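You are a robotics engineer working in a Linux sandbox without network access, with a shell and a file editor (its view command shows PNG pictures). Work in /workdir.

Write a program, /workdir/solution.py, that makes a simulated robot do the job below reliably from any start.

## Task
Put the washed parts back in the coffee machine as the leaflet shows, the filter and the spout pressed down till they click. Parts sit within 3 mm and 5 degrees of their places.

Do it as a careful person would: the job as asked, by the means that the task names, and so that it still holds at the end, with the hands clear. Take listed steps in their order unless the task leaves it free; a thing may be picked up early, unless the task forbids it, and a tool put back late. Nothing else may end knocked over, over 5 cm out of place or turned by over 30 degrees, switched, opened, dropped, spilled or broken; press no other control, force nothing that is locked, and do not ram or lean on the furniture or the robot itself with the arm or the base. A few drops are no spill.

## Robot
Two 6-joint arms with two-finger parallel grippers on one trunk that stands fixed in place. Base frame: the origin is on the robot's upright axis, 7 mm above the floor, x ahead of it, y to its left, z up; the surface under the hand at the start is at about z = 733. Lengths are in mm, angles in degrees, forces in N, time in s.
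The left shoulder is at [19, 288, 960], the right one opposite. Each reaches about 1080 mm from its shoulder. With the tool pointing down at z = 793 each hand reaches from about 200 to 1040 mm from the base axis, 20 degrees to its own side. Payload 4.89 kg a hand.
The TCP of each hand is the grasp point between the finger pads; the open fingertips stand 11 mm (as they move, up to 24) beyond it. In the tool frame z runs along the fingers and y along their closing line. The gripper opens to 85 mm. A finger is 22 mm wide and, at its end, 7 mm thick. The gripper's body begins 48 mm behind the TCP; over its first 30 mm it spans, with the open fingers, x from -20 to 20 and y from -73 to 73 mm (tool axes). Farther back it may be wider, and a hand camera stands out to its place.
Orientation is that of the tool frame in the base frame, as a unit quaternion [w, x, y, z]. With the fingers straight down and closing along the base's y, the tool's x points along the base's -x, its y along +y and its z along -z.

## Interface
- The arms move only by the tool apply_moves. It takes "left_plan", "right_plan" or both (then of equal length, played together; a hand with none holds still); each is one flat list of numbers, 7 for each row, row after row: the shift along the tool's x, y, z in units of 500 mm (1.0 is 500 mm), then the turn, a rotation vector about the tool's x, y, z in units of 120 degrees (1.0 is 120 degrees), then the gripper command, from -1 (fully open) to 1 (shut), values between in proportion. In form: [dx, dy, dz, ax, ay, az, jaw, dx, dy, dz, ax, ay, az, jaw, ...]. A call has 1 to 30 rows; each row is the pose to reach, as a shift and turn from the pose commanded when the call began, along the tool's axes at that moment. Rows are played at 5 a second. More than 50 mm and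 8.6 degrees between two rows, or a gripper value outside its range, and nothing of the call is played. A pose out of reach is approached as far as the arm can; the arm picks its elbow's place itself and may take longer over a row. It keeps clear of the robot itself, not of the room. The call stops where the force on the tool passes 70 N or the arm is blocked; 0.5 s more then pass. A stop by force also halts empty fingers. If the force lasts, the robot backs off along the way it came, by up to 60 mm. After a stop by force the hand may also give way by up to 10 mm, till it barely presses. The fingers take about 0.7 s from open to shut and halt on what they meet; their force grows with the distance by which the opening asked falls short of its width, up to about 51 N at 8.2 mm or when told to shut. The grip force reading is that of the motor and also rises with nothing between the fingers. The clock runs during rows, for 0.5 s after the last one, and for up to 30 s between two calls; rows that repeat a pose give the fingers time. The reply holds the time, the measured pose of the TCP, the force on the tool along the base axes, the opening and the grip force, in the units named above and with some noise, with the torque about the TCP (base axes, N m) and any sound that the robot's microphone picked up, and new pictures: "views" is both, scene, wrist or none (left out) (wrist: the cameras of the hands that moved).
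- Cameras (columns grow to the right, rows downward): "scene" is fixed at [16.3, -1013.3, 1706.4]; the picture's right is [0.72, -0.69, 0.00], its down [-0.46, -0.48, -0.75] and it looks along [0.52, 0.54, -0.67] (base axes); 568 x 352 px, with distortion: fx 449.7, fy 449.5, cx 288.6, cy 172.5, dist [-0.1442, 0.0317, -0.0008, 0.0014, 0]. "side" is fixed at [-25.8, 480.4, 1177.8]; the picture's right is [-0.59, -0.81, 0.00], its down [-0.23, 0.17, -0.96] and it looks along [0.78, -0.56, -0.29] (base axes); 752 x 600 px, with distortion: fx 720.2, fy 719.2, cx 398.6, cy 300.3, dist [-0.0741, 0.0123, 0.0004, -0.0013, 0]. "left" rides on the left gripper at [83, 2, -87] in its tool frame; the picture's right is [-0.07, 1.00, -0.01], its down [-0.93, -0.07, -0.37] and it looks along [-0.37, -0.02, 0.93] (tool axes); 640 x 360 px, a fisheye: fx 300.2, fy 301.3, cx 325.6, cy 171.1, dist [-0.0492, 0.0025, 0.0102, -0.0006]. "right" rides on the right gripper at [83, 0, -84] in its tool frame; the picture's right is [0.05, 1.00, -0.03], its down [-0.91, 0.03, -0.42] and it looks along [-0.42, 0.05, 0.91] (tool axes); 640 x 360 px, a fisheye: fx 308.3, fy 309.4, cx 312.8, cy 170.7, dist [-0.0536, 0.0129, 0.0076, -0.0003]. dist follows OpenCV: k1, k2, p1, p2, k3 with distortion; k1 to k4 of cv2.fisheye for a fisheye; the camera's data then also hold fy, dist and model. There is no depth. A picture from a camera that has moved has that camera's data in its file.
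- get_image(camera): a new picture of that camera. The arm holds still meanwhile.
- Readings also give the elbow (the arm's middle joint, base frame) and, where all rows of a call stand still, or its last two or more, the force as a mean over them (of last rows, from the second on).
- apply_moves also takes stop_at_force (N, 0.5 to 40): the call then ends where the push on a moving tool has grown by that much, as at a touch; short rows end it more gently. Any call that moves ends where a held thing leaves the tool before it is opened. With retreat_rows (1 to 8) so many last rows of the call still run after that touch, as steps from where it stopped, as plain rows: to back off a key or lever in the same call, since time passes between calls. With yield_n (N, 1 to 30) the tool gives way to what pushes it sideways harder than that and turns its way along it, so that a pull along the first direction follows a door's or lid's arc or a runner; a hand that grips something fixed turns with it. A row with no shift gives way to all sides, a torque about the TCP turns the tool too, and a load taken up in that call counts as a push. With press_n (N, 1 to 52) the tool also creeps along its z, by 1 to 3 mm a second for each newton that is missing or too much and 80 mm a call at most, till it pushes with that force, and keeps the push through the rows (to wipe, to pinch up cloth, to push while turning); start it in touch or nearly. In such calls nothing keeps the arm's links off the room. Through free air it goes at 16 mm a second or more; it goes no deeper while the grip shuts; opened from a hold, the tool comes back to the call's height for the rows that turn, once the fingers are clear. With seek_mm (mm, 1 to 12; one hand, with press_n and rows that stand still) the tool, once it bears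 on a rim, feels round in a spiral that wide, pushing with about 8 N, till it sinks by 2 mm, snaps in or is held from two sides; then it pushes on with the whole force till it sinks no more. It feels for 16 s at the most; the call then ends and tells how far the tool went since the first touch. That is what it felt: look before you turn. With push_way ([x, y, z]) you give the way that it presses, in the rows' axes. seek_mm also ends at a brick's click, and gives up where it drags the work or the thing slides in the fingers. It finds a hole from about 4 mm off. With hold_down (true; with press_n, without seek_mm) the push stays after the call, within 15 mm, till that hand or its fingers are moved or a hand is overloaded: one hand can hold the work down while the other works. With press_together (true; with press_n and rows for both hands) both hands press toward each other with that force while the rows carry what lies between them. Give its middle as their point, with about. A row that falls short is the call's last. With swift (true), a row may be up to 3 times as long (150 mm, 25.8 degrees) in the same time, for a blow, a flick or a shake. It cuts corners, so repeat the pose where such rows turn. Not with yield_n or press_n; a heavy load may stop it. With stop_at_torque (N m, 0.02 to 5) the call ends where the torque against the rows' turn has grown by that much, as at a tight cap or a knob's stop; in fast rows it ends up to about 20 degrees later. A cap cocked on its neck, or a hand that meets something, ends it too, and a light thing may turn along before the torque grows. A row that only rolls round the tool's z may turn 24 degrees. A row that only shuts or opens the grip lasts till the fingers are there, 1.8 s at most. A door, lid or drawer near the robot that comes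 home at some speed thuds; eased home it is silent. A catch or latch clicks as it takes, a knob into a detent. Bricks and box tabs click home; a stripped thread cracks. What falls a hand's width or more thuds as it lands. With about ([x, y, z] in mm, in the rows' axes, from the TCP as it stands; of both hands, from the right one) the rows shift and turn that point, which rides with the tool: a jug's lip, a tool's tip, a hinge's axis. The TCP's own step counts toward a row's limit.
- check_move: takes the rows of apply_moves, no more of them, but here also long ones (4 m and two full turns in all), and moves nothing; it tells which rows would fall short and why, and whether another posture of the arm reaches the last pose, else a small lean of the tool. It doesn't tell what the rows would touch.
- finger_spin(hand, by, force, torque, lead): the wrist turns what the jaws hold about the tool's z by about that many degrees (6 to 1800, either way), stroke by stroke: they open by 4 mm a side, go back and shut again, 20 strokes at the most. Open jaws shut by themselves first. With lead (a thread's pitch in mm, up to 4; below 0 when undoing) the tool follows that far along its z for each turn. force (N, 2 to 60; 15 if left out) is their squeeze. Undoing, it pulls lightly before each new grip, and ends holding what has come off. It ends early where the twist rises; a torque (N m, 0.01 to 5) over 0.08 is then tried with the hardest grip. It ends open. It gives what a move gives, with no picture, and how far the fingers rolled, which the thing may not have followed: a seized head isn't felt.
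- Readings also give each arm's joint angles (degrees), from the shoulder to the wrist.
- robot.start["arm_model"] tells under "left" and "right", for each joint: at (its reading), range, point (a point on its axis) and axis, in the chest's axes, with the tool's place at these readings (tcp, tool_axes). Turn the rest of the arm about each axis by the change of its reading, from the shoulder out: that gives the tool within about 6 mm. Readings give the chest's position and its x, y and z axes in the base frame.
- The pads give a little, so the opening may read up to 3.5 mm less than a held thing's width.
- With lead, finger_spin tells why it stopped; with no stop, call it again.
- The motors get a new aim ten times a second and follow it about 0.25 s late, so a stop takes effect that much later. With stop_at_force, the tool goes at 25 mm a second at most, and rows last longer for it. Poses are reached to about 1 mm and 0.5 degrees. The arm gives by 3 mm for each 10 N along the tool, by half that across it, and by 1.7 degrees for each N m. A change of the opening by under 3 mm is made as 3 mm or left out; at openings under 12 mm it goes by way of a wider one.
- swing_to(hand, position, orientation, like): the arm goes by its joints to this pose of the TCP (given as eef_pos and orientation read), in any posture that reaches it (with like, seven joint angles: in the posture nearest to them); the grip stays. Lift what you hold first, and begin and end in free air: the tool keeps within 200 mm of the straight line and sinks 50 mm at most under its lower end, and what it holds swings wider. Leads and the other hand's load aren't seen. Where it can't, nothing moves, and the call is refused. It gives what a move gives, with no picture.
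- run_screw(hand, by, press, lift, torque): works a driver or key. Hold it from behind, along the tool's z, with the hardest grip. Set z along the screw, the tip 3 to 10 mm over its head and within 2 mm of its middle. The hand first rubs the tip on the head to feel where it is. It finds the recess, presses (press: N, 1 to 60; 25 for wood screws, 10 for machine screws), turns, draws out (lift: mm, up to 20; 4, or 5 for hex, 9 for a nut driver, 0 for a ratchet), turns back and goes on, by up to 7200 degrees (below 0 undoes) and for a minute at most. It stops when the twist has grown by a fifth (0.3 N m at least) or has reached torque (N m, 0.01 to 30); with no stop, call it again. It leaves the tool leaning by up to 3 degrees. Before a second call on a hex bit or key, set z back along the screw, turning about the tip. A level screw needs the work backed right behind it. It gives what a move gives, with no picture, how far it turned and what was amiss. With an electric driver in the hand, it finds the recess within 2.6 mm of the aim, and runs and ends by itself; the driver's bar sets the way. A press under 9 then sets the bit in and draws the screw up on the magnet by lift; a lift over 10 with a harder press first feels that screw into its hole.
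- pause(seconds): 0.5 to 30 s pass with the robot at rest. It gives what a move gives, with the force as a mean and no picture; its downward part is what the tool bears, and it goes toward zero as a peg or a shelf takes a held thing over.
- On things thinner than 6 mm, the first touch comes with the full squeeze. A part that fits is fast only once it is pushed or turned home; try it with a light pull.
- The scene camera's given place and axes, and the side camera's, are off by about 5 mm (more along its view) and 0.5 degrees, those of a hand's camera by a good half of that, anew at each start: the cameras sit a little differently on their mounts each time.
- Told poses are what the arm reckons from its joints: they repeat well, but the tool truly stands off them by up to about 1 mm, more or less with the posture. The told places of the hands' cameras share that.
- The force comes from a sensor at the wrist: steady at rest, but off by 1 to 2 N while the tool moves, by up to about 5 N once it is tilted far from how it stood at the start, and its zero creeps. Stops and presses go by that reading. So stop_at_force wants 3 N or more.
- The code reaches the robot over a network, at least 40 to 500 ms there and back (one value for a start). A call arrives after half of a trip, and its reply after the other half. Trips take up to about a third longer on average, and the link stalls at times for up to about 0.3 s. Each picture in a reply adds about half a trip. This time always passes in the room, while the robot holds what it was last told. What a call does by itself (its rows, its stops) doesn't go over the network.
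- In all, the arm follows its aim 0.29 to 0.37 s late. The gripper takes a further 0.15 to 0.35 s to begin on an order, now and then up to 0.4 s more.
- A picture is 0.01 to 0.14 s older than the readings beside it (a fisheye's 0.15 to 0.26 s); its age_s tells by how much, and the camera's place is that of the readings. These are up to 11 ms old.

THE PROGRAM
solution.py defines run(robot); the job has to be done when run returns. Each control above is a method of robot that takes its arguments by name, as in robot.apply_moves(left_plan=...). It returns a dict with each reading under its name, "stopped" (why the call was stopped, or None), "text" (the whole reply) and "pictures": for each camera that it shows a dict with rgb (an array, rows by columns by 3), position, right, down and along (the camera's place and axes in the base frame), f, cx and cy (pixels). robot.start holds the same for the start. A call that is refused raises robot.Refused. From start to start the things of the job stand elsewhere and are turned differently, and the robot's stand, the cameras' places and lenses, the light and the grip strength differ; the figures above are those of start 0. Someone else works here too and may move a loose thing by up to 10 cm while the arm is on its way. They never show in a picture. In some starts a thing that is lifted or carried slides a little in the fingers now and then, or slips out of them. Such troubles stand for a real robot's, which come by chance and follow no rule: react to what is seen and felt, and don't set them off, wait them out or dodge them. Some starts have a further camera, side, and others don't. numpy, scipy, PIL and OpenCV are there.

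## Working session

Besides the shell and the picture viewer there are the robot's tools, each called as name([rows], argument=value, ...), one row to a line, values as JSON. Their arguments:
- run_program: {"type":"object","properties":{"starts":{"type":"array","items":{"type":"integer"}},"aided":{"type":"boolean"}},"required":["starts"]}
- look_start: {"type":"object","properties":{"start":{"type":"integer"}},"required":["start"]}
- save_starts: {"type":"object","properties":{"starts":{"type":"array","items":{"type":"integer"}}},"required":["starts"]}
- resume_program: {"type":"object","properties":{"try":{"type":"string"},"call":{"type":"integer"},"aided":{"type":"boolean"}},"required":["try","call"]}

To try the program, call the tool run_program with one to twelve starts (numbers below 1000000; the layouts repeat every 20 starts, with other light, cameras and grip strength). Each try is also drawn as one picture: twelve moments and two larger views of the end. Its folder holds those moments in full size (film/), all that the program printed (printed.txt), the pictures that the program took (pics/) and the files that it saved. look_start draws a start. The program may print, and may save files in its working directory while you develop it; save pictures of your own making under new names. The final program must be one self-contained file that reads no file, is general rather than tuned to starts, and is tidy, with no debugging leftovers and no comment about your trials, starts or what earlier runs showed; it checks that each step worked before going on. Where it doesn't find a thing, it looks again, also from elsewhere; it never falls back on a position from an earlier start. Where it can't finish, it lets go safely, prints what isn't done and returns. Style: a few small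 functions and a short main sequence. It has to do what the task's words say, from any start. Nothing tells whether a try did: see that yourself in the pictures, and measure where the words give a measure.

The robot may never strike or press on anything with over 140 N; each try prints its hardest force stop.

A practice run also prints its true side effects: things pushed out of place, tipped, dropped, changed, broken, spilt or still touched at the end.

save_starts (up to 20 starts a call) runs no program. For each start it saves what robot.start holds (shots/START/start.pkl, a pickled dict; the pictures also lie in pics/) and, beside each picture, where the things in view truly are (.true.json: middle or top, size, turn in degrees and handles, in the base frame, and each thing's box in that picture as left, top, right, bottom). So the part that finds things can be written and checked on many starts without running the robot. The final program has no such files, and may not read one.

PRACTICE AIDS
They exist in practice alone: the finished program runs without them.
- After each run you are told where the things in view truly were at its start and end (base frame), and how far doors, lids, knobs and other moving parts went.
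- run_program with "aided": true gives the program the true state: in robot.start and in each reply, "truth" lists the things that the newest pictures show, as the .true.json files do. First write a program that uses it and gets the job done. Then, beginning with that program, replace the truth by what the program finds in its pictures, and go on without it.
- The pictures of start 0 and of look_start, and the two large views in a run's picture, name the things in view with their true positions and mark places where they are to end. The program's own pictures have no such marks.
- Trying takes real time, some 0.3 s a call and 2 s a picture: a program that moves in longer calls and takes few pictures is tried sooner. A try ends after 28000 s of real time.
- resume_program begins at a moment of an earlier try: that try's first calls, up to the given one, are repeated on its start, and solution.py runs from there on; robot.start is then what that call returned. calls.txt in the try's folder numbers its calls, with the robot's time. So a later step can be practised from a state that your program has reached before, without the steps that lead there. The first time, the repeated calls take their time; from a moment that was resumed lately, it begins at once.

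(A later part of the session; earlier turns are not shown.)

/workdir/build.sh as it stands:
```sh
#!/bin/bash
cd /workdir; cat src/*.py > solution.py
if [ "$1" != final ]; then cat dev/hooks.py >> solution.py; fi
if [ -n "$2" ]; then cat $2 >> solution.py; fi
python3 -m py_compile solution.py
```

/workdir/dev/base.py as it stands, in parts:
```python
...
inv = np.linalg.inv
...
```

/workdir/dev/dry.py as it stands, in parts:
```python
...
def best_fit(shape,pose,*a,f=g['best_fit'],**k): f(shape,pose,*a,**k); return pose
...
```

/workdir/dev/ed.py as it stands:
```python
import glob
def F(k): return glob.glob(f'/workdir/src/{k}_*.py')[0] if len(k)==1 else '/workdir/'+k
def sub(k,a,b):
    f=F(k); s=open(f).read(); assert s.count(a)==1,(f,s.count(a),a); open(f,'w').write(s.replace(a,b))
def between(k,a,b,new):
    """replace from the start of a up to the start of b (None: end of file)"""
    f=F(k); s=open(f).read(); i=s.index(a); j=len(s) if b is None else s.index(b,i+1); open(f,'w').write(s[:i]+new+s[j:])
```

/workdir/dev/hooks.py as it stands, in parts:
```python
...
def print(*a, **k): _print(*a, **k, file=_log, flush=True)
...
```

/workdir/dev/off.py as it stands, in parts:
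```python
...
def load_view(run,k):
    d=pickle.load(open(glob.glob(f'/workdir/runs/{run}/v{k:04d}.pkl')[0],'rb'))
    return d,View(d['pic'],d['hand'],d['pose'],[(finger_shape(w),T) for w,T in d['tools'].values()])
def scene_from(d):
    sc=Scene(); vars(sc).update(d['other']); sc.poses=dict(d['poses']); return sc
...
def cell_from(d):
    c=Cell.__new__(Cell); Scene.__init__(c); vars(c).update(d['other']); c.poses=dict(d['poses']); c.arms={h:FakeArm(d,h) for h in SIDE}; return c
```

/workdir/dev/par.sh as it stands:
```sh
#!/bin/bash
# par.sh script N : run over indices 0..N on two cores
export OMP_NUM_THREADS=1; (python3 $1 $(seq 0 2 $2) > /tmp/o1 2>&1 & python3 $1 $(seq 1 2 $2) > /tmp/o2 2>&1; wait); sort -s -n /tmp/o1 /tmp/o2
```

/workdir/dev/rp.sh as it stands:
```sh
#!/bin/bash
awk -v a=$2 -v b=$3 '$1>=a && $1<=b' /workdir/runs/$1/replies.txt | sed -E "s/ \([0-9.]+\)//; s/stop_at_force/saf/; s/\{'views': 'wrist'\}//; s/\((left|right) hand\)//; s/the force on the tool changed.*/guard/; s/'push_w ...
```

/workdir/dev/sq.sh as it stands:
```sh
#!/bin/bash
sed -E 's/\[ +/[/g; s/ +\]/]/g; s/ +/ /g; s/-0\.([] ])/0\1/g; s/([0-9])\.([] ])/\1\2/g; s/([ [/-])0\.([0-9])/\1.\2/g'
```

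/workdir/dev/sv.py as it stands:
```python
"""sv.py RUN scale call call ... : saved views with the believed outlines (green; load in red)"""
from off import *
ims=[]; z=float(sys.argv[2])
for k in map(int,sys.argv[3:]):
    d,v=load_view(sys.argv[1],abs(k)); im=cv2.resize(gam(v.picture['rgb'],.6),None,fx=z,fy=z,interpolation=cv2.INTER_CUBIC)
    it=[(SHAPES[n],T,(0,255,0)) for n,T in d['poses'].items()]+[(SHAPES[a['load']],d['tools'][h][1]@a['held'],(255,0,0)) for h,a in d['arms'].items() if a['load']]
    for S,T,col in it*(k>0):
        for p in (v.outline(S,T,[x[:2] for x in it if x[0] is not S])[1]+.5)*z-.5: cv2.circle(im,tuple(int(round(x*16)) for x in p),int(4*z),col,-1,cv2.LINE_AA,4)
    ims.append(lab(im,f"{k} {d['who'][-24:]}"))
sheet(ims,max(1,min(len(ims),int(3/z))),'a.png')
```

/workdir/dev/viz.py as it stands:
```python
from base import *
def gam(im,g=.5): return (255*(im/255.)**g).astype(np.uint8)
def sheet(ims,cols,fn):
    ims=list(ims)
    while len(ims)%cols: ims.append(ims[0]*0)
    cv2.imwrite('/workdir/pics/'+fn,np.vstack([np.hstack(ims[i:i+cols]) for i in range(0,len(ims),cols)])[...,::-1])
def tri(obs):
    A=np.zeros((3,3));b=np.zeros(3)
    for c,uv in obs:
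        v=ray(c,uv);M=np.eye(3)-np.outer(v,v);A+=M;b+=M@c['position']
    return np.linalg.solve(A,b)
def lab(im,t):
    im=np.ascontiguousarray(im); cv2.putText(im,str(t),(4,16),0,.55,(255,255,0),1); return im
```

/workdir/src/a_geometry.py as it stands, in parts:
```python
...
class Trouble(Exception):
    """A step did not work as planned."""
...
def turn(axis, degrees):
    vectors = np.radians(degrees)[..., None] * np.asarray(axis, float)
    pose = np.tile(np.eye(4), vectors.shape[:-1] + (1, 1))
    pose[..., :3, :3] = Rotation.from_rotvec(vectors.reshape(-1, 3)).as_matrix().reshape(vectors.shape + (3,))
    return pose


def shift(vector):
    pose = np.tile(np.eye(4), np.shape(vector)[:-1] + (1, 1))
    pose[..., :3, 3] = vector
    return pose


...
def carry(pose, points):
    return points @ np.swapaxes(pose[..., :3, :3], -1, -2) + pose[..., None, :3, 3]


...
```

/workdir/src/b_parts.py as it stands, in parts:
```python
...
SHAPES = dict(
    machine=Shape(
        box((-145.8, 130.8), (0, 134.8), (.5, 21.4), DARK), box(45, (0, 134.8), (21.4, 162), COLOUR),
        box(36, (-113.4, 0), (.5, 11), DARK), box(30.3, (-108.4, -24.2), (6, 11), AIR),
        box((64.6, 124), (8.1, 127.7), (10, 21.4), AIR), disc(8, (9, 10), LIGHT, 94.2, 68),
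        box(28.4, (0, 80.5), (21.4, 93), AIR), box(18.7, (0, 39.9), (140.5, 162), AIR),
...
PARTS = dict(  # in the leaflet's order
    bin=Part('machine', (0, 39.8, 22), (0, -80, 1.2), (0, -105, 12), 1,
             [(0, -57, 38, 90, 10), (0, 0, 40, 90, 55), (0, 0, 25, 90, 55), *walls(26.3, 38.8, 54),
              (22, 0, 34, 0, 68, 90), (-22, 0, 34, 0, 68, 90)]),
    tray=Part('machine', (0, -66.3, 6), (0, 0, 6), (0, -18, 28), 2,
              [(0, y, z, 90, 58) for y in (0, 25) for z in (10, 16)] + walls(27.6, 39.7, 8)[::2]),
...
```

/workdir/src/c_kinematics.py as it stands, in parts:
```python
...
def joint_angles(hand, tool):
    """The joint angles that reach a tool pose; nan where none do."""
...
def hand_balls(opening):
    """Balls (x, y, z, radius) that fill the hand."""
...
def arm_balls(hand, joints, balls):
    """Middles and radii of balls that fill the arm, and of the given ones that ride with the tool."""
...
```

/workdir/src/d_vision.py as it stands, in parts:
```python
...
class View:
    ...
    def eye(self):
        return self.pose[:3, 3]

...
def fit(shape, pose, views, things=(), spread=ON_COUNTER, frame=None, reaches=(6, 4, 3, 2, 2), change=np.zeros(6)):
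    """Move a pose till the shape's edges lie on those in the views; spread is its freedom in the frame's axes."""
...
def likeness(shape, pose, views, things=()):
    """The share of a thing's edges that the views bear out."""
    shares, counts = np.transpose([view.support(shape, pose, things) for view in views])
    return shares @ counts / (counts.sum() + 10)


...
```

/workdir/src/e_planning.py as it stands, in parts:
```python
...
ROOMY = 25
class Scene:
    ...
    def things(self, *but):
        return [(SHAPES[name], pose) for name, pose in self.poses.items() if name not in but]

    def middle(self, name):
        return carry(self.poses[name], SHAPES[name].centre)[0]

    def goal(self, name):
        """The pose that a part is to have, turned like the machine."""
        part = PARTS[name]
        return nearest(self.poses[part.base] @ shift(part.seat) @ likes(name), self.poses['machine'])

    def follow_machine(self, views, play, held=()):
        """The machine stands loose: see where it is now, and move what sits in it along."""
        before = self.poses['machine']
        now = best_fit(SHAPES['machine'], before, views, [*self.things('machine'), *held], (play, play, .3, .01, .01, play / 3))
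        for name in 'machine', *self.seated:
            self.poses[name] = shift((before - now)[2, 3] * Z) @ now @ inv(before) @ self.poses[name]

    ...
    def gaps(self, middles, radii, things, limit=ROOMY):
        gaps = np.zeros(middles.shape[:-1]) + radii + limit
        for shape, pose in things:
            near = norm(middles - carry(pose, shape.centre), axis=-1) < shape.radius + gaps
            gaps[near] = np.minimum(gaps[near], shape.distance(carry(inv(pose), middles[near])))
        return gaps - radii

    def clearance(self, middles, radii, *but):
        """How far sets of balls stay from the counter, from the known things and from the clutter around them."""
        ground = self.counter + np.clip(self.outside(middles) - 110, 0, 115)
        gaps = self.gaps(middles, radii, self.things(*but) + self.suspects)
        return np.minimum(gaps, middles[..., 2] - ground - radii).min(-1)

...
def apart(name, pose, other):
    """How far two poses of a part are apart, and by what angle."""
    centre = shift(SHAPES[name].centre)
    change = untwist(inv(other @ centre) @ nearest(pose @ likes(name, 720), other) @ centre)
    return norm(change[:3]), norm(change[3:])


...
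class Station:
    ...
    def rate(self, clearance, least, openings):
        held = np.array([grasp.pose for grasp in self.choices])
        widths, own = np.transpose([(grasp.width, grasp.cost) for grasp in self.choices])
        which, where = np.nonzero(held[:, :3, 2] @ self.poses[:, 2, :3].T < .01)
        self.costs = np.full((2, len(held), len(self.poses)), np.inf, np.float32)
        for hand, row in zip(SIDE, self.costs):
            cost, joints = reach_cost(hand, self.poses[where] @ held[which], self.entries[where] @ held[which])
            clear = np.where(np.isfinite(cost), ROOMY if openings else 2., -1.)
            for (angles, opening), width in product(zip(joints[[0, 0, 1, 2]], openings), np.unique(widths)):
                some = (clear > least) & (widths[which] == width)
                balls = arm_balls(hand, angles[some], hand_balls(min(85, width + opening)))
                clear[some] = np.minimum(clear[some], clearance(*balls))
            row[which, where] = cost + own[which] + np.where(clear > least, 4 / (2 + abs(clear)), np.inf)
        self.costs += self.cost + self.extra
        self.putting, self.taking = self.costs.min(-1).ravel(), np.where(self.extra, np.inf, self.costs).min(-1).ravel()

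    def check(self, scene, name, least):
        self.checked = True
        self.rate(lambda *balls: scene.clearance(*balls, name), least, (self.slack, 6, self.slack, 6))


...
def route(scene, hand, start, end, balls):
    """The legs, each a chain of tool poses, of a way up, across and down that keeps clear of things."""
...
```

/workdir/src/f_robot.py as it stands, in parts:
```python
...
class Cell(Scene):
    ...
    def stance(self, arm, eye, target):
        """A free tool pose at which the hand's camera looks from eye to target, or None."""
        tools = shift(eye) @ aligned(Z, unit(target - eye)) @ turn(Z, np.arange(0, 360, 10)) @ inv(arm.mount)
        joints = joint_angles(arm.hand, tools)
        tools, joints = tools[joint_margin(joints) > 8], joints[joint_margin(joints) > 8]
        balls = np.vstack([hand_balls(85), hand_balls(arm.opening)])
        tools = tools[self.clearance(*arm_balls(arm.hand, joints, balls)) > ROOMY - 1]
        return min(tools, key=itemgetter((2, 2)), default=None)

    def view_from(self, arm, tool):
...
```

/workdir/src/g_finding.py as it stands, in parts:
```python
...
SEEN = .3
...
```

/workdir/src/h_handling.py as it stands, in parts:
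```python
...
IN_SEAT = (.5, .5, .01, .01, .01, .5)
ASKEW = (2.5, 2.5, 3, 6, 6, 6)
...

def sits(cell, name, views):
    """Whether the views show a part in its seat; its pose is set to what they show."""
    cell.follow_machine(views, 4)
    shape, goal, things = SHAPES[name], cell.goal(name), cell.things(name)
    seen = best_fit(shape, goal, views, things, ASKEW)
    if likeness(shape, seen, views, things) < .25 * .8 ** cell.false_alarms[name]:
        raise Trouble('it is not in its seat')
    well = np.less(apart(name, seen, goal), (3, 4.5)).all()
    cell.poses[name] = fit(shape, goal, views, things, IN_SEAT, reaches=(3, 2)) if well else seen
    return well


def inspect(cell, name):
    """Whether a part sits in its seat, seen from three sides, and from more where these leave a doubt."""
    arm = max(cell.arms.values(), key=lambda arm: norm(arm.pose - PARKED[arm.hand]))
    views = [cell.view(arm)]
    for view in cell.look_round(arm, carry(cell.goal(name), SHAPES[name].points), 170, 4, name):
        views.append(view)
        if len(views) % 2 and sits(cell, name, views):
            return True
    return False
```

View /workdir/runs/029_start2002/film.png

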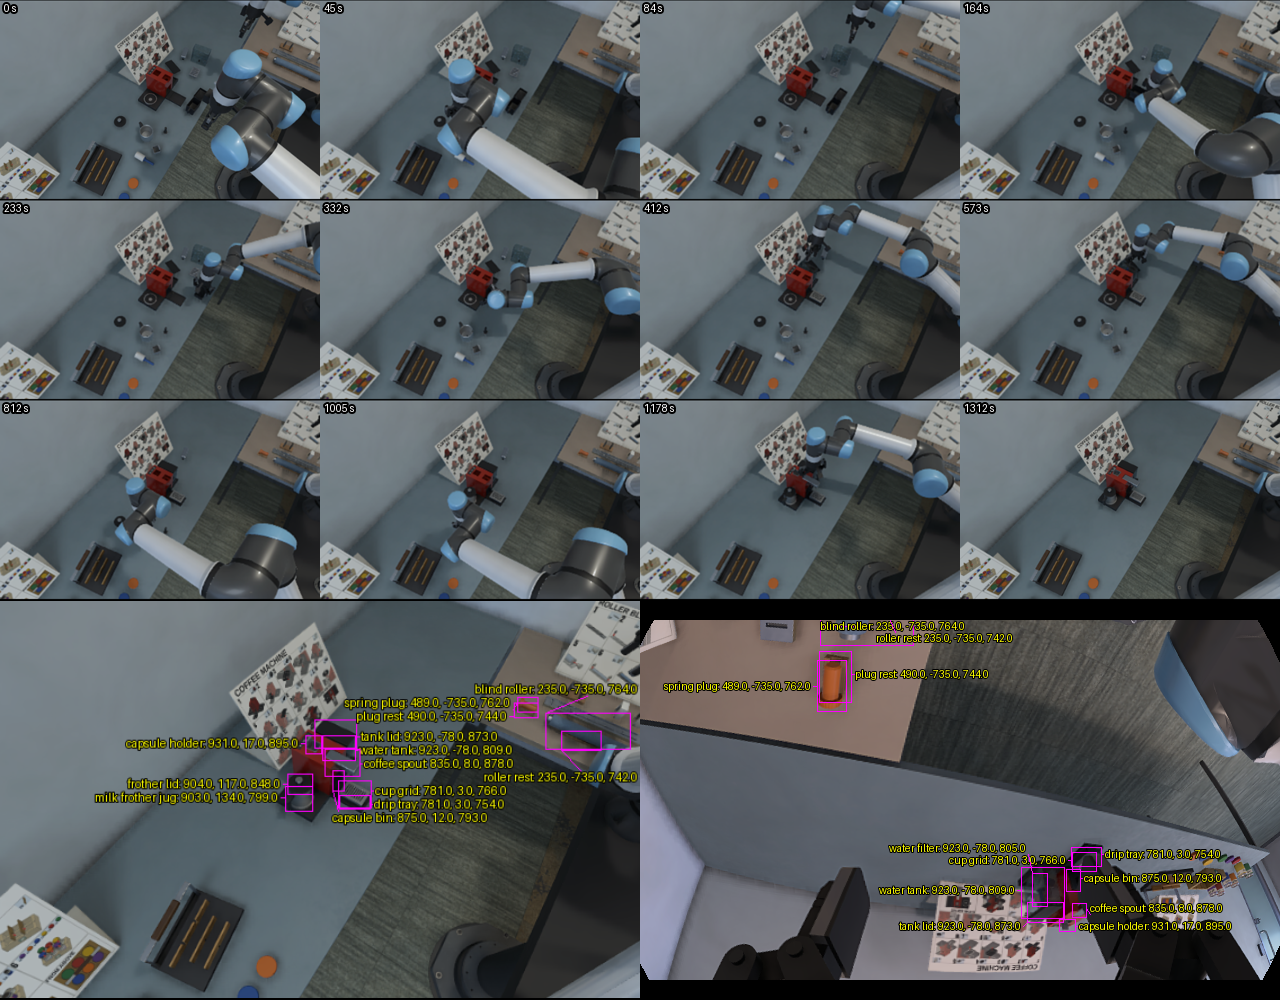

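```bash
cd /workdir; dev/rp.sh 029_start2003 215 220 170; cat > dev/q8.py <<'EOF'
from off import *
import re
# inspections: likeness at the goal against the free fit
for d in sorted(glob.glob('/workdir/runs/029_*'))[int(sys.argv[1])::2]:
    groups=[]; cur=None
    for f in sorted(glob.glob(d+'/v*.pkl')):
        D,v=load_view(d.split('/')[-1],int(f[-8:-4]))
        if D['who'].endswith('inspect'): cur=[(D,v,f)]; groups.append(cur)
        elif D['who'].startswith('inspect') and cur: cur.append((D,v,f))
    names=[*PARTS,*['grid']*(len(groups)-14),'tank_lid','frother_lid','holder']
    for n,g in zip(names,groups):
        for m in (3,5):
            if len(g)<m: continue
            sc=scene_from(g[m-1][0]); V=[x[1] for x in g[:m]]; sc.follow_machine(V,4); S,goal,th=SHAPES[n],sc.goal(n),sc.things(n); o=[]
            for off in (np.eye(4),shift(5*Y) if n=='bin' else shift(-5*Z)):
                G=goal@off; seen=best_fit(S,G,V,th,ASKEW); home=fit(S,G,V,th,(.5,.5,.3,.01,.01,.5),reaches=(3,2)); o+=[*apart(n,seen,G),likeness(S,seen,V,th),likeness(S,home,V,th)]
            print(n,d[-4:],g[0][2][-8:-4],m,'%.1f %.1f %.2f %.2f | %.1f %.1f %.2f %.2f'%tuple(o))
EOF
cd dev; export OMP_NUM_THREADS=1; (python3 q8.py 0 > /tmp/a1.txt & python3 q8.py 1 > /tmp/a2.txt; wait); sort /tmp/a1.txt /tmp/a2.txt > /tmp/a.txt; awk '$5>2.2||$6>3.3||$8/$7<.85' /tmp/a.txt; awk '{n[$1]++; r=$8/$7; q=$13/$12; if(!($1 in a)||r<a[$1])a[$1]=r; if(q>b[$1])b[$1]=q; s[$1]+=q; if($10>3||$11>4.5)d[$1]++; if(!($1 in l)||$8<l[$1])l[$1]=$8} END{for(k in n) printf "%s n%d minL %.2f min ratio %.2f | off: caught %d mean ratio %.2f max %.2f\n",k,n[k],l[k],a[k],d[k],s[k]/n[k],b[k]}' /tmp/a.txt
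```

```text
215 659.5 pick/travel/follow  [991.2 -353.0 961.1] F [0.4 -0.4 0.1] w 27.9 elbow 35.4
216 661.7 pick/travel/follow  [1013.1 -238.7 863.2] F [0.5 -0.3 0.2] w 27.9 elbow 30.3
217 663.0 _v/view/picture  [1013.1 -238.7 863.2] F [0.7 -0.2 0.6] w 27.9 elbow 30.3
218 664.6 move/pick/slide saf: 8 [1016.0 -235.8 857.4] F [3.6 -0.1 1.2] w 27.9 elbow 28.1 stopped in row 4 : guard
219 666.6 move/pick/grip  [1015.6 -236.3 857.9] F [9.3 -0.5 1.0] w 33.3 elbow 27.3
220 670.1 move/pick/slide saf: 30 [1000.6 -259.1 904.9] F [0.7 -0.1 0.0] w 33.6 elbow 33.8
bin 2000 0057 3 3.2 2.2 0.47 0.41 | 6.6 2.5 0.20 0.25
bin 2002 0056 3 1.1 2.1 0.51 0.43 | 4.7 1.5 0.53 0.22
bin 2006 0072 3 2.0 1.7 0.51 0.30 | 4.9 2.2 0.51 0.19
bin 2012 0054 3 1.0 1.9 0.52 0.38 | 4.9 1.3 0.52 0.20
grid 2000 0388 3 6.9 1.2 0.57 0.73 | 2.2 1.3 0.57 0.48
grid 2002 0380 3 3.9 0.7 0.52 0.52 | 3.3 0.7 0.49 0.32
grid 2004 0360 3 1.1 1.4 0.73 0.62 | 4.0 1.3 0.72 0.36
jug 2006 0220 3 0.8 1.1 0.73 0.59 | 5.0 0.8 0.72 0.32
spout 2000 0331 3 1.0 1.9 0.79 0.64 | 5.5 1.8 0.79 0.43
spout 2012 0352 3 0.7 2.5 0.71 0.58 | 4.7 2.3 0.69 0.38
tank_lid 2000 0400 3 1.4 0.4 0.73 0.62 | 6.1 0.4 0.72 0.36
tank_lid 2006 0198 3 0.9 0.4 0.68 0.57 | 5.6 0.3 0.62 0.31
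tank_lid 2006 0387 3 1.7 0.3 0.75 0.57 | 6.6 0.4 0.75 0.33
grid n16 minL 0.52 min ratio 0.85 | off: caught 14 mean ratio 0.59 max 0.84
bin n8 minL 0.30 min ratio 0.59 | off: caught 8 mean ratio 0.53 max 1.25
tank n7 minL 0.42 min ratio 0.93 | off: caught 7 mean ratio 0.66 max 0.73
tank_lid n14 minL 0.57 min ratio 0.76 | off: caught 14 mean ratio 0.46 max 0.67
spout n7 minL 0.57 min ratio 0.81 | off: caught 7 mean ratio 0.54 max 0.60
jug n7 minL 0.59 min ratio 0.81 | off: caught 7 mean ratio 0.45 max 0.49
holder n14 minL 0.54 min ratio 0.91 | off: caught 14 mean ratio 0.71 max 0.93
whisk n7 minL 0.33 min ratio 0.86 | off: caught 0 mean ratio 0.95 max 1.03
filter n7 minL 0.56 min ratio 0.97 | off: caught 7 mean ratio 0.75 max 0.84
tray n7 minL 0.50 min ratio 0.90 | off: caught 7 mean ratio 0.70 max 0.75
frother_lid n14 minL 0.65 min ratio 0.94 | off: caught 14 mean ratio 0.55 max 0.85
```

```bash
cd /workdir/dev; cat > q9.py <<'EOF'
from off import *
D,v=load_view('029_start2003',217); sc=scene_from(D); T=D['tools']['right'][1]; print(T.round(2))
for dz in (0,7,20,55):
    P=T@shift(dz*Z); b=hand_balls(28); m,r=arm_balls('right',joint_angles('right',P),b); o=[]
    for n in sc.poses:
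        g=sc.gaps(m,r,[(SHAPES[n],sc.poses[n])],60); k=g.argmin()
        if g[k]<45 and n!='whisk': o.append((n,g[k].round(1).item(),carry(inv(P),m[k])[0].round().tolist()))
    print(dz,o)
EOF
python3 q9.py; grep "^21[7-9] " ../runs/029_start2003/replies.txt | cut -c100-400; grep -h "ended\|664\|66[0-9]" ../runs/029_start2003/calls.txt | head -3; ls ../runs/029_start2003/film; python3 sv.py 029_start2003 1.5 217
```

```text
[[   0.46    0.84    0.28 1013.1 ]
 [   0.73   -0.54    0.42 -238.7 ]
 [   0.5     0.01   -0.86  863.2 ]
 [   0.      0.      0.      1.  ]]
0 [('machine', 4.2, [-4.0, -45.0, -44.0])]
7 [('machine', 1.4, [-4.0, -52.0, -60.0])]
20 [('machine', -1.9, [-4.0, -52.0, -60.0])]
55 [('machine', 4.7, [-4.0, -60.0, -76.0])]
9 elbow 30.3
7.9 elbow 28.1 stopped in row 4 (right hand): the force on the tool changed by as much as was asked; the commanded pose now lies on the row's line, as far along as the tool got

216 661.7 s apply_moves
217 663.0 s apply_moves
218 664.6 s apply_moves
00_0s.png
01_47s.png
02_88s.png
03_196s.png
04_278s.png
05_404s.png
06_564s.png
07_783s.png
08_1026s.png
09_1275s.png
10_1502s.png
11_1682s.png
```

View /workdir/pics/a.png

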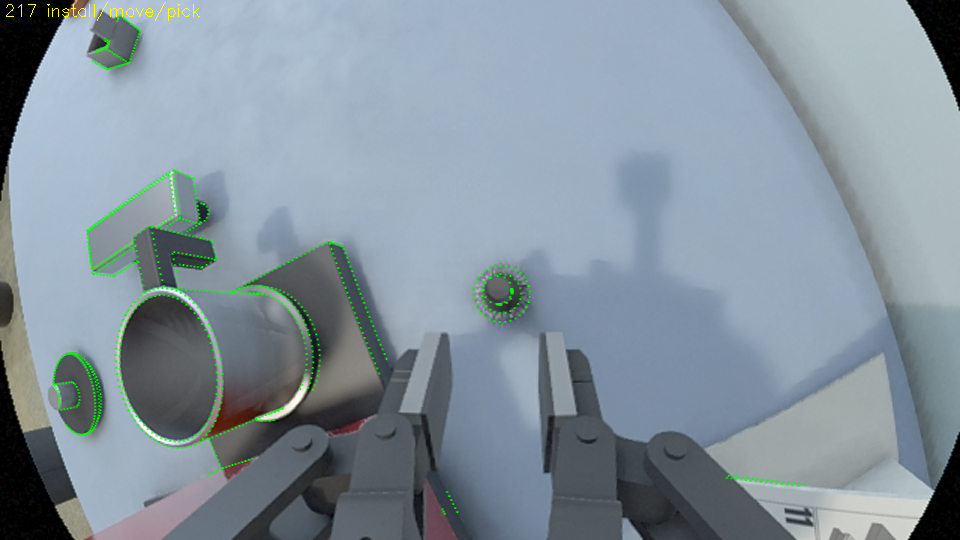

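```bash
cd /workdir/dev; cat > /tmp/e.py <<'EOF'
from ed import *
sub('e','''            for (angles, opening), width in product(zip(joints[[0, 0, 1, 2]], openings), np.unique(widths)):
                some = (clear > least) & (widths[which] == width)
                balls = arm_balls(hand, angles[some], hand_balls(min(85, width + opening)))
                clear[some] = np.minimum(clear[some], clearance(*balls))
''','''            for share, (end, opening), width in product((0, 1, .33, .67), zip(joints[1:], openings), np.unique(widths)):
                some = (clear > least) & (widths[which] == width)
                angles, balls = (1 - share) * joints[0, some] + share * end[some], hand_balls(min(85, width + opening))
                clear[some] = np.minimum(clear[some], clearance(*arm_balls(hand, angles, balls)))
''')
sub('e','(self.slack, 6, self.slack, 6)','(self.slack, 6)')
sub('f','''        """A free tool pose at which the hand's camera looks from eye to target, or None."""''','''        """A tool pose, free from above, at which the hand's camera looks from eye to target; or None."""''')
sub('f','''        balls = np.vstack([hand_balls(85), hand_balls(arm.opening)])
        tools = tools[self.clearance(*arm_balls(arm.hand, joints, balls)) > ROOMY - 1]
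        return min(tools, key=itemgetter((2, 2)), default=None)
''','''        middles, radii = arm_balls(arm.hand, joints, np.vstack([hand_balls(85), hand_balls(arm.opening)]))
        for rise in (0, 50, 100):
            free = self.clearance(middles + rise * Z, radii) > ROOMY - 1
            tools, middles = tools[free], middles[free]
        return min(tools, key=itemgetter((2, 2)), default=None)
''')
between('h','def sits(','def inspect(','''def sits(cell, name, views):
    """Whether the views show a part in its seat; its pose is set to what they show."""
    cell.follow_machine(views, 4)
    shape, goal, things = SHAPES[name], cell.goal(name), cell.things(name)
    home, free = fit(shape, goal, views, things, IN_SEAT, reaches=(3, 2)), best_fit(shape, goal, views, things, ASKEW)
    as_home, as_free = (likeness(shape, pose, views, things) for pose in (home, free))
    if max(as_home, as_free) < SEEN * .8 ** cell.false_alarms[name]:
        raise Trouble('it is not in its seat')
    well = as_home > .95 * as_free or np.less(apart(name, free, goal), (3, 4.5)).all()
    cell.poses[name] = home if well else free
    return well


''')
EOF
PYTHONPATH=. python3 /tmp/e.py; cat > q10.py <<'EOF'
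from off import *
for r,k in (('2000',343),('2004',311),('2006',332),('2007',329)):
    D,v=load_view('029_start'+r,k); c=cell_from(D); a=c.arms[D['hand']]; mid=c.middle('grid'); ok=bad=0; t0=time.time()
    T=[c.stance(a,mid+f*170*(turn(Z,b)@turn(Y,s))[:3,2],mid) for b,s,f in product(range(0,360,30),(15,35,55),(1,1.4,2))]; t=time.time()-t0
    for tool in T:
        if tool is None: continue
        try: route(c,a.hand,a.pose,tool,np.vstack([hand_balls(a.width),hand_balls(a.opening)])); ok+=1
        except Trouble: bad+=1
    print(r,ok,bad,round(t,1))
EOF
export OMP_NUM_THREADS=1; python3 q10.py; grep -E "^(bin|whisk)" /tmp/a.txt | cut -d' ' -f1,2,4-8 | tr '\n' ';'
```

```text
2000 52 0 0.6
2004 56 0 0.6
2006 55 0 0.7
2007 54 0 0.6
bin 2000 3 3.2 2.2 0.47 0.41;bin 2000 5 1.6 0.7 0.48 0.48;bin 2002 3 1.1 2.1 0.51 0.43;bin 2003 3 1.3 1.8 0.60 0.59;bin 2004 3 1.6 1.5 0.55 0.59;bin 2006 3 2.0 1.7 0.51 0.30;bin 2007 3 1.9 1.8 0.60 0.51;bin 2012 3 1.0 1.9 0.52 0.38;whisk 2000 3 0.8 0.5 0.43 0.42;whisk 2002 3 0.8 0.6 0.42 0.36;whisk 2003 3 0.7 0.4 0.45 0.45;whisk 2004 3 0.8 0.2 0.44 0.43;whisk 2006 3 0.8 1.6 0.44 0.42;whisk 2007 3 0.8 0.5 0.41 0.37;whisk 2012 3 1.1 1.3 0.37 0.33;
```

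```bash
cd /workdir; ./build.sh; cd dev; ./par.sh p1.py 19 | grep -v "^[0-9]* [0-9]*$"; OMP_NUM_THREADS=1 python3 dry.py 3
```

```text
5 filter:*R13/18>80(20)R13/0(150) 22
7 tank:*L3/32>33(50) 17
8 holder:*L38/53(20)R22/10(180) 20
11 filter:*R34/32>58(20)*R13/25(150) 25
12 whisk:L12/20!high(145) 13
14 whisk:*R12/25(122) 26
269 MB
298 MB
survey  counter 750.1 missing set()
calls 301 sim 604.0000000000014 real 52 in calls 0
```

run_program(starts=[2001,2005,2008,2009,2011,2014,2015])

```text
start 2001: the program ran to its end; ended at 1310 s after 384 calls; force stops 0; side effects: none; picture: runs/030_start2001/film.png
truly, at the start (base frame, mm): capsule bin middle [1039.0, 143.0, 769.0], turned 162.0 degrees; drip tray middle [894.0, -509.0, 746.0], turned -162.0 degrees; cup grid middle [654.0, -225.0, 743.0], turned -5.0 degrees; water tank middle [740.0, -496.0, 798.0], turned -72.0 degrees; tank lid middle [873.0, 323.0, 743.0], turned 47.0 degrees; milk frother jug middle [692.0, 12.0, 775.0], turned -155.0 degrees; frother whisk middle [677.0, -76.0, 768.0], turned -169.0 degrees; frother lid middle [627.0, -439.0, 750.0], turned -50.0 degrees; capsule holder middle [758.0, 74.0, 761.0], turned 106.0 degrees; water filter middle [800.0, -330.0, 752.0], turned -49.0 degrees; coffee spout middle [910.0, 108.0, 756.0], turned 178.0 degrees; coffee machine middle [849.0, -109.0, 816.0], turned -107.0 degrees
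truly, at the end (base frame, mm): capsule bin middle [864.0, -123.0, 791.0], turned -106.0 degrees; drip tray middle [771.0, -99.0, 752.0], turned -106.0 degrees; cup grid middle [771.0, -99.0, 765.0], turned 75.0 degrees; water tank middle [875.0, -224.0, 808.0], turned -106.0 degrees; tank lid middle [875.0, -224.0, 872.0], turned 75.0 degrees; milk frother jug middle [933.0, -20.0, 797.0], turned -106.0 degrees; frother whisk middle [929.0, -36.0, 794.0], turned -148.0 degrees; frother lid middle [929.0, -35.0, 849.0], turned -148.0 degrees; capsule holder middle [916.0, -138.0, 893.0], turned -106.0 degrees; water filter middle [875.0, -224.0, 803.0], turned -105.0 degrees; coffee spout middle [824.0, -113.0, 876.0], turned -105.0 degrees; spring plug middle [342.0, -770.0, 761.0], turned 173.0 degrees; plug rest middle [343.0, -770.0, 743.0], turned -7.0 degrees

start 2005: the program ran to its end; ended at 1676 s after 481 calls; force stops 0; side effects: none; picture: runs/030_start2005/film.png
truly, at the start (base frame, mm): capsule bin middle [960.0, 328.0, 771.0], turned 20.0 degrees; drip tray middle [725.0, -258.0, 748.0], turned 147.0 degrees; cup grid middle [848.0, 365.0, 745.0], turned -134.0 degrees; water tank middle [888.0, -491.0, 800.0], turned 27.0 degrees; tank lid middle [738.0, -401.0, 745.0], turned 32.0 degrees; milk frother jug middle [702.0, 107.0, 777.0], turned 8.0 degrees; frother whisk middle [870.0, 210.0, 770.0], turned -159.0 degrees; frother lid middle [893.0, -343.0, 752.0], turned -115.0 degrees; capsule holder middle [730.0, 350.0, 763.0], turned -166.0 degrees; water filter middle [970.0, -254.0, 754.0], turned -76.0 degrees; coffee spout middle [712.0, 213.0, 758.0], turned 55.0 degrees; orange tin lid middle [798.0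, 487.0, 744.0], turned -84.0 degrees; blue tin lid middle [724.0, 579.0, 744.0], turned -90.0 degrees
truly, at the end (base frame, mm): capsule bin middle [855.0, -48.0, 793.0], turned -145.0 degrees; drip tray middle [801.0, 29.0, 754.0], turned 35.0 degrees; cup grid middle [802.0, 29.0, 767.0], turned -146.0 degrees; water tank middle [801.0, -134.0, 810.0], turned 35.0 degrees; tank lid middle [801.0, -134.0, 874.0], turned -145.0 degrees; milk frother jug middle [975.0, -12.0, 799.0], turned -138.0 degrees; frother whisk middle [962.0, -24.0, 796.0], turned 176.0 degrees; frother lid middle [963.0, -24.0, 848.0], turned -100.0 degrees; capsule holder middle [887.0, -94.0, 895.0], turned -145.0 degrees; water filter middle [801.0, -134.0, 805.0], turned -157.0 degrees; coffee spout middle [832.0, -15.0, 878.0], turned -145.0 degrees; spring plug middle [425.0, -724.0, 763.0], turned 178.0 degrees; blind roller middle [172.0, -697.0, 765.0], turned 178.0 degrees; plug rest middle [426.0, -724.0, 745.0], turned -2.0 degrees; roller rest middle [172.0, -697.0, 743.0], turned 178.0 degrees

start 2008: the program ran to its end; ended at 1400 s after 438 calls; force stops 0; side effects: none; picture: runs/030_start2008/film.png
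truly, at the start (base frame, mm): capsule bin middle [649.0, 63.0, 781.0], turned 7.0 degrees; drip tray middle [690.0, -473.0, 758.0], turned 138.0 degrees; cup grid middle [823.0, -479.0, 755.0], turned 72.0 degrees; water tank middle [823.0, -366.0, 810.0], turned 104.0 degrees; tank lid middle [860.0, -594.0, 755.0], turned -52.0 degrees; milk frother jug middle [896.0, 79.0, 787.0], turned 92.0 degrees; frother whisk middle [762.0, 166.0, 780.0], turned 121.0 degrees; frother lid middle [764.0, 85.0, 762.0], turned 47.0 degrees; capsule holder middle [1024.0, -65.0, 773.0], turned -123.0 degrees; water filter middle [656.0, -355.0, 764.0], turned -35.0 degrees; coffee spout middle [931.0, 182.0, 768.0], turned 102.0 degrees; coffee machine middle [817.0, -167.0, 828.0], turned -64.0 degrees
truly, at the end (base frame, mm): capsule bin middle [836.0, -167.0, 803.0], turned -64.0 degrees; drip tray middle [750.0, -209.0, 764.0], turned 116.0 degrees; cup grid middle [750.0, -209.0, 777.0], turned 116.0 degrees; water tank middle [913.0, -233.0, 820.0], turned 116.0 degrees; tank lid middle [913.0, -233.0, 884.0], turned -64.0 degrees; milk frother jug middle [819.0, -42.0, 809.0], turned -64.0 degrees; frother whisk middle [827.0, -57.0, 806.0], turned 175.0 degrees; frother lid middle [827.0, -57.0, 859.0], turned -94.0 degrees; capsule holder middle [886.0, -142.0, 905.0], turned -64.0 degrees; water filter middle [913.0, -233.0, 815.0], turned 146.0 degrees; coffee spout middle [800.0, -185.0, 888.0], turned -64.0 degrees; spring plug middle [319.0, -827.0, 773.0], turned 174.0 degrees; plug rest middle [319.0, -827.0, 755.0], turned -6.0 degrees

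start 2009: the program ran to its end; ended at 1786 s after 528 calls; force stops 0; side effects: none; picture: runs/030_start2009/film.png
truly, at the start (base frame, mm): capsule bin middle [1012.0, 245.0, 781.0], turned 168.0 degrees; drip tray middle [700.0, -509.0, 758.0], turned -76.0 degrees; cup grid middle [689.0, -364.0, 755.0], turned 84.0 degrees; water tank middle [865.0, -348.0, 810.0], turned -105.0 degrees; tank lid middle [867.0, -526.0, 755.0], turned -70.0 degrees; milk frother jug middle [694.0, 91.0, 787.0], turned -160.0 degrees; frother whisk middle [629.0, -80.0, 780.0], turned 174.0 degrees; frother lid middle [857.0, 225.0, 762.0], turned 1.0 degrees; capsule holder middle [769.0, 232.0, 773.0], turned 75.0 degrees; water filter middle [864.0, -435.0, 764.0], turned -9.0 degrees; coffee spout middle [684.0, -8.0, 768.0], turned -125.0 degrees; coffee machine middle [829.0, -124.0, 828.0], turned -92.0 degrees
truly, at the end (base frame, mm): capsule bin middle [846.0, -132.0, 803.0], turned -93.0 degrees; drip tray middle [751.0, -128.0, 764.0], turned -92.0 degrees; cup grid middle [751.0, -128.0, 777.0], turned 87.0 degrees; water tank middle [882.0, -228.0, 820.0], turned -92.0 degrees; tank lid middle [881.0, -228.0, 884.0], turned -92.0 degrees; milk frother jug middle [890.0, -15.0, 809.0], turned -92.0 degrees; frother whisk middle [890.0, -32.0, 806.0], turned 91.0 degrees; frother lid middle [890.0, -31.0, 859.0], turned -7.0 degrees; capsule holder middle [902.0, -135.0, 905.0], turned -92.0 degrees; water filter middle [882.0, -228.0, 816.0], turned -64.0 degrees; coffee spout middle [806.0, -130.0, 889.0], turned -92.0 degrees; spring plug middle [374.0, -792.0, 773.0], turned -126.0 degrees; plug rest middle [374.0, -791.0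, 755.0], turned 54.0 degrees; blind roller middle [130.0, -791.0, 775.0], turned 178.0 degrees

start 2011: the program ran to its end; ended at 1109 s after 340 calls; force stops 0; side effects: none; picture: runs/030_start2011/film.png
truly, at the start (base frame, mm): capsule bin middle [644.0, 171.0, 774.0], turned 67.0 degrees; drip tray middle [693.0, -396.0, 751.0], turned 169.0 degrees; cup grid middle [802.0, -436.0, 747.0], turned -130.0 degrees; water tank middle [875.0, 314.0, 802.0], turned -79.0 degrees; tank lid middle [709.0, -279.0, 747.0], turned -91.0 degrees; milk frother jug middle [889.0, -251.0, 780.0], turned -80.0 degrees; frother whisk middle [815.0, 219.0, 773.0], turned -152.0 degrees; frother lid middle [684.0, 282.0, 755.0], turned -61.0 degrees; capsule holder middle [1055.0, 102.0, 766.0], turned -4.0 degrees; water filter middle [603.0, -120.0, 757.0], turned -150.0 degrees; coffee spout middle [626.0, 5.0, 761.0], turned 167.0 degrees; coffee machine middle [821.0, -25.0, 821.0], turned -34.0 degrees; orange tin lid middle [680.0, 482.0, 747.0], turned -63.0 degrees
truly, at the end (base frame, mm): capsule bin middle [838.0, -14.0, 796.0], turned -34.0 degrees; drip tray middle [785.0, -93.0, 757.0], turned 146.0 degrees; cup grid middle [785.0, -93.0, 769.0], turned -34.0 degrees; water tank middle [938.0, -34.0, 812.0], turned -34.0 degrees; tank lid middle [937.0, -34.0, 876.0], turned 146.0 degrees; milk frother jug middle [760.0, 85.0, 802.0], turned -32.0 degrees; frother whisk middle [774.0, 77.0, 799.0], turned -123.0 degrees; frother lid middle [774.0, 76.0, 851.0], turned -32.0 degrees; capsule holder middle [869.0, 33.0, 898.0], turned -34.0 degrees; water filter middle [938.0, -34.0, 808.0], turned 168.0 degrees; coffee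 spout middle [815.0, -48.0, 881.0], turned -34.0 degrees; spring plug middle [434.0, -770.0, 765.0], turned -177.0 degrees; blind roller middle [179.0, -762.0, 768.0], turned -177.0 degrees; plug rest middle [434.0, -770.0, 748.0], turned 3.0 degrees; roller rest middle [179.0, -762.0, 745.0], turned -177.0 degrees

start 2014: the program ran to its end; ended at 1350 s after 426 calls; force stops 0; side effects: none; picture: runs/030_start2014/film.png
truly, at the start (base frame, mm): capsule bin middle [903.0, 331.0, 765.0], turned -129.0 degrees; drip tray middle [783.0, 235.0, 742.0], turned 96.0 degrees; cup grid middle [788.0, -535.0, 738.0], turned 166.0 degrees; water tank middle [958.0, -339.0, 793.0], turned 155.0 degrees; tank lid middle [711.0, -305.0, 738.0], turned -41.0 degrees; milk frother jug middle [1066.0, 117.0, 771.0], turned 42.0 degrees; frother whisk middle [696.0, -29.0, 764.0], turned -156.0 degrees; frother lid middle [684.0, -166.0, 746.0], turned 179.0 degrees; capsule holder middle [727.0, 38.0, 757.0], turned -3.0 degrees; water filter middle [814.0, -345.0, 748.0], turned -154.0 degrees; coffee spout middle [812.0, 137.0, 752.0], turned 166.0 degrees
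truly, at the end (base frame, mm): capsule bin middle [891.0, -100.0, 787.0], turned -138.0 degrees; drip tray middle [827.0, -29.0, 748.0], turned 42.0 degrees; cup grid middle [827.0, -29.0, 760.0], turned 42.0 degrees; water tank middle [847.0, -192.0, 803.0], turned -138.0 degrees; tank lid middle [847.0, -192.0, 867.0], turned 42.0 degrees; milk frother jug middle [1004.0, -48.0, 793.0], turned -133.0 degrees; frother whisk middle [993.0, -61.0, 790.0], turned 104.0 degrees; frother lid middle [993.0, -60.0, 842.0], turned 104.0 degrees; capsule holder middle [928.0, -142.0, 889.0], turned -138.0 degrees; water filter middle [847.0, -192.0, 799.0], turned -135.0 degrees; coffee spout middle [863.0, -70.0, 872.0], turned -138.0 degrees; spring plug middle [402.0, -769.0, 756.0], turned 176.0 degrees; blind roller middle [151.0, -729.0, 758.0], turned 176.0 degrees; plug rest middle [402.0, -769.0, 738.0], turned -4.0 degrees

start 2015: the program ran to its end; ended at 1442 s after 417 calls; force stops 0; side effects: none; picture: runs/030_start2015/film.png
truly, at the start (base frame, mm): capsule bin middle [880.0, 111.0, 780.0], turned 170.0 degrees; drip tray middle [636.0, -590.0, 757.0], turned 95.0 degrees; cup grid middle [642.0, -231.0, 754.0], turned -18.0 degrees; water tank middle [882.0, -394.0, 809.0], turned -67.0 degrees; tank lid middle [731.0, -388.0, 754.0], turned 100.0 degrees; milk frother jug middle [644.0, -71.0, 786.0], turned 87.0 degrees; frother whisk middle [734.0, 239.0, 779.0], turned 48.0 degrees; frother lid middle [712.0, 88.0, 761.0], turned 175.0 degrees; capsule holder middle [637.0, 99.0, 772.0], turned 78.0 degrees; water filter middle [575.0, -414.0, 763.0], turned -149.0 degrees; coffee spout middle [894.0, 256.0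, 767.0], turned -84.0 degrees; orange tin lid middle [764.0, 387.0, 753.0], turned -139.0 degrees
truly, at the end (base frame, mm): capsule bin middle [852.0, -170.0, 802.0], turned -50.0 degrees; drip tray middle [778.0, -231.0, 763.0], turned 129.0 degrees; cup grid middle [778.0, -231.0, 776.0], turned -51.0 degrees; water tank middle [942.0, -219.0, 819.0], turned -51.0 degrees; tank lid middle [941.0, -219.0, 883.0], turned 130.0 degrees; milk frother jug middle [807.0, -53.0, 808.0], turned -51.0 degrees; frother whisk middle [817.0, -67.0, 805.0], turned 101.0 degrees; frother lid middle [817.0, -66.0, 858.0], turned -43.0 degrees; capsule holder middle [895.0, -134.0, 904.0], turned -50.0 degrees; water filter middle [942.0, -219.0, 814.0], turned -154.0 degrees; coffee spout middle [821.0, -196.0, 887.0], turned -50.0 degrees; spring plug middle [327.0, -832.0, 772.0], turned 173.0 degrees; plug rest middle [328.0, -832.0, 754.0], turned -7.0 degrees
```

```bash
cd /workdir; python3 dev/ev.py '030*'; for s in 2005 2014 2001; do echo; awk '/^#.* jug/{p=1} /^#.* holder/{p=0} p' runs/030_start$s/log.txt | grep -v "rec #" | dev/sq.sh | cut -c1-110; done
```

```text
== 030_start2001 seeks 4 
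#332 spout L w36 10>10 seat calls 384 sim 1310.3
== 030_start2005 seeks 4 
#54 bin L w10 10>10 seat !#66 it slipped out of the fingers @follow/play C 19.0 at 890,154,772 up[0 0 1];
#215 filter R *w13 17>80 [790 -290 738]
#296 jug R w5 20>20 seat ASKEW [1.6 6] .76  ASKEW [1.5 5.9] .79 
#425 spout L w36 10>10 seat calls 481 sim 1675.9
== 030_start2008 seeks 1 
#82 grid R w58 0>0 seat !#88 it is not where it was @pick/confirm C 23.4 at 742,-496,755 up[0 0 1];
#312 holder L *w38 53>53 [787 98 747]
#386 spout R w36 0>0 seat calls 438 sim 1400.1
== 030_start2009 seeks 0 
#52 bin L w10 10>10 seat #63 slid -5.6 M [0 .8] FAIL [-.3 -30.7 .6] #69 slid -5.4 M [0 .2] FAIL [.6 -81.2 3.9] #74 slid -5.6 M [0 0] FAIL [.1 -75.8 -.8] !#78 the bin does not go in @move/seat C 18.4 at 866,104,782 up[0 0 1];
#237 filter R w13 0>0 seat #248 slid -4.3 M [.1 -.1] FAIL SEEK [-.7 -.2 26.6] #254 slid .0 M [0 .1] FAIL SEEK [-.9 .9 28.2] #260 slid -4.1 M [0 .1] FAIL SEEK [-.6 -.1 22.3] !#265 the filter does not go in @move/seat C 12.0 at 730,-302,802 up[0 0 1];
#478 spout R w36 0>0 seat calls 528 sim 1785.8
== 030_start2011 seeks 0 
#126 filter R *w34 33>58 [670 -170 740]
#142 filter R *w13 20>20 seat
#286 spout R w36 0>0 seat calls 340 sim 1108.8
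== 030_start2014 seeks 1 
#191 jug L w70 50>50 [769 -275 730] !#199 it is not where it was @pick/confirm C -5.4 C 18.9 at 1065,118,770 up[0 0 1];
#301 whisk R *w12 23>22 seat
#372 spout L w36 10>10 seat calls 426 sim 1349.5
== 030_start2015 seeks 0 
#279 holder R w6 20>20 seat !#310 it is not where it was @tell_ends/confirm C 17.6 at 831,242,768 up[0 0 1];
#363 spout R w36 30>30 seat calls 417 sim 1441.4

#280 t954 jug right w70 tilt 10>10 [950 -238 738]
#296 t1013 jug right w5 tilt 20>20 seat
 #307 slid .0 M [-.2 .5] in SEEK [4.9 .6 .6]
 ASKEW [1.6 6] .76 
 ASKEW [1.5 5.9] .79 
#323 t1116 jug right w5 tilt 20>20 seat
 #334 slid -3.7 M [-.5 .1] in [.1 .5 -3.8]
 sits [.4 1] .78 
#344 t1174 whisk left w12 tilt 40>40 seat
 #357 slid .0 M [.6 -.8] in [.1 .3 -.4]
 sits [1.2 3] .40 
#367 t1254 frother_lid right w22 tilt 20>20 seat
 #381 slid .0 M [.5 -.1] in SEEK [-.5 3.1 -.4]
 sits [1.8 .9] .69 

#191 t578 jug left w70 tilt 50>50 [769 -275 730]
 !#199 it is not where it was @move/pick/confirm
 search #204 jug [1064.8 117.6 770.3] up [0 0 1] 
#262 t820 jug left w70 tilt 50>50 [769 -275 730]
#277 t891 jug right w5 tilt 20>20 seat
 #291 slid .0 M [-.1 1.1] in SEEK [5.6 -2.2 1.4]
 sits [1.9 4.3] .80 
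#301 t975 whisk right *w12 tilt 23>22 seat
 #312 slid .0 M [0 -.3] in [-.2 .5 -4.3]
 sits [1.1 .2] .47 
#321 t1040 frother_lid right w22 tilt 30>30 seat
 #333 slid .0 M [.3 0] in [-.1 0 -.1]
 sits [.4 .4] .74 

#234 t820 jug left w70 tilt 30>30 seat
 #245 slid .0 M [.5 -.6] in [.6 -.2 .5]
 sits [1 .9] .80 
#254 t877 whisk left w12 tilt 20>20 seat
 #265 slid -.0 M [0 .1] in [-.8 .1 -.1]
 sits [1.7 .4] .42 
#275 t944 frother_lid right w22 tilt 20>20 seat
 #290 slid -2.9 M [.6 -.2] in [-.1 .6 0]
 sits [2.3 1.5] .71 
```

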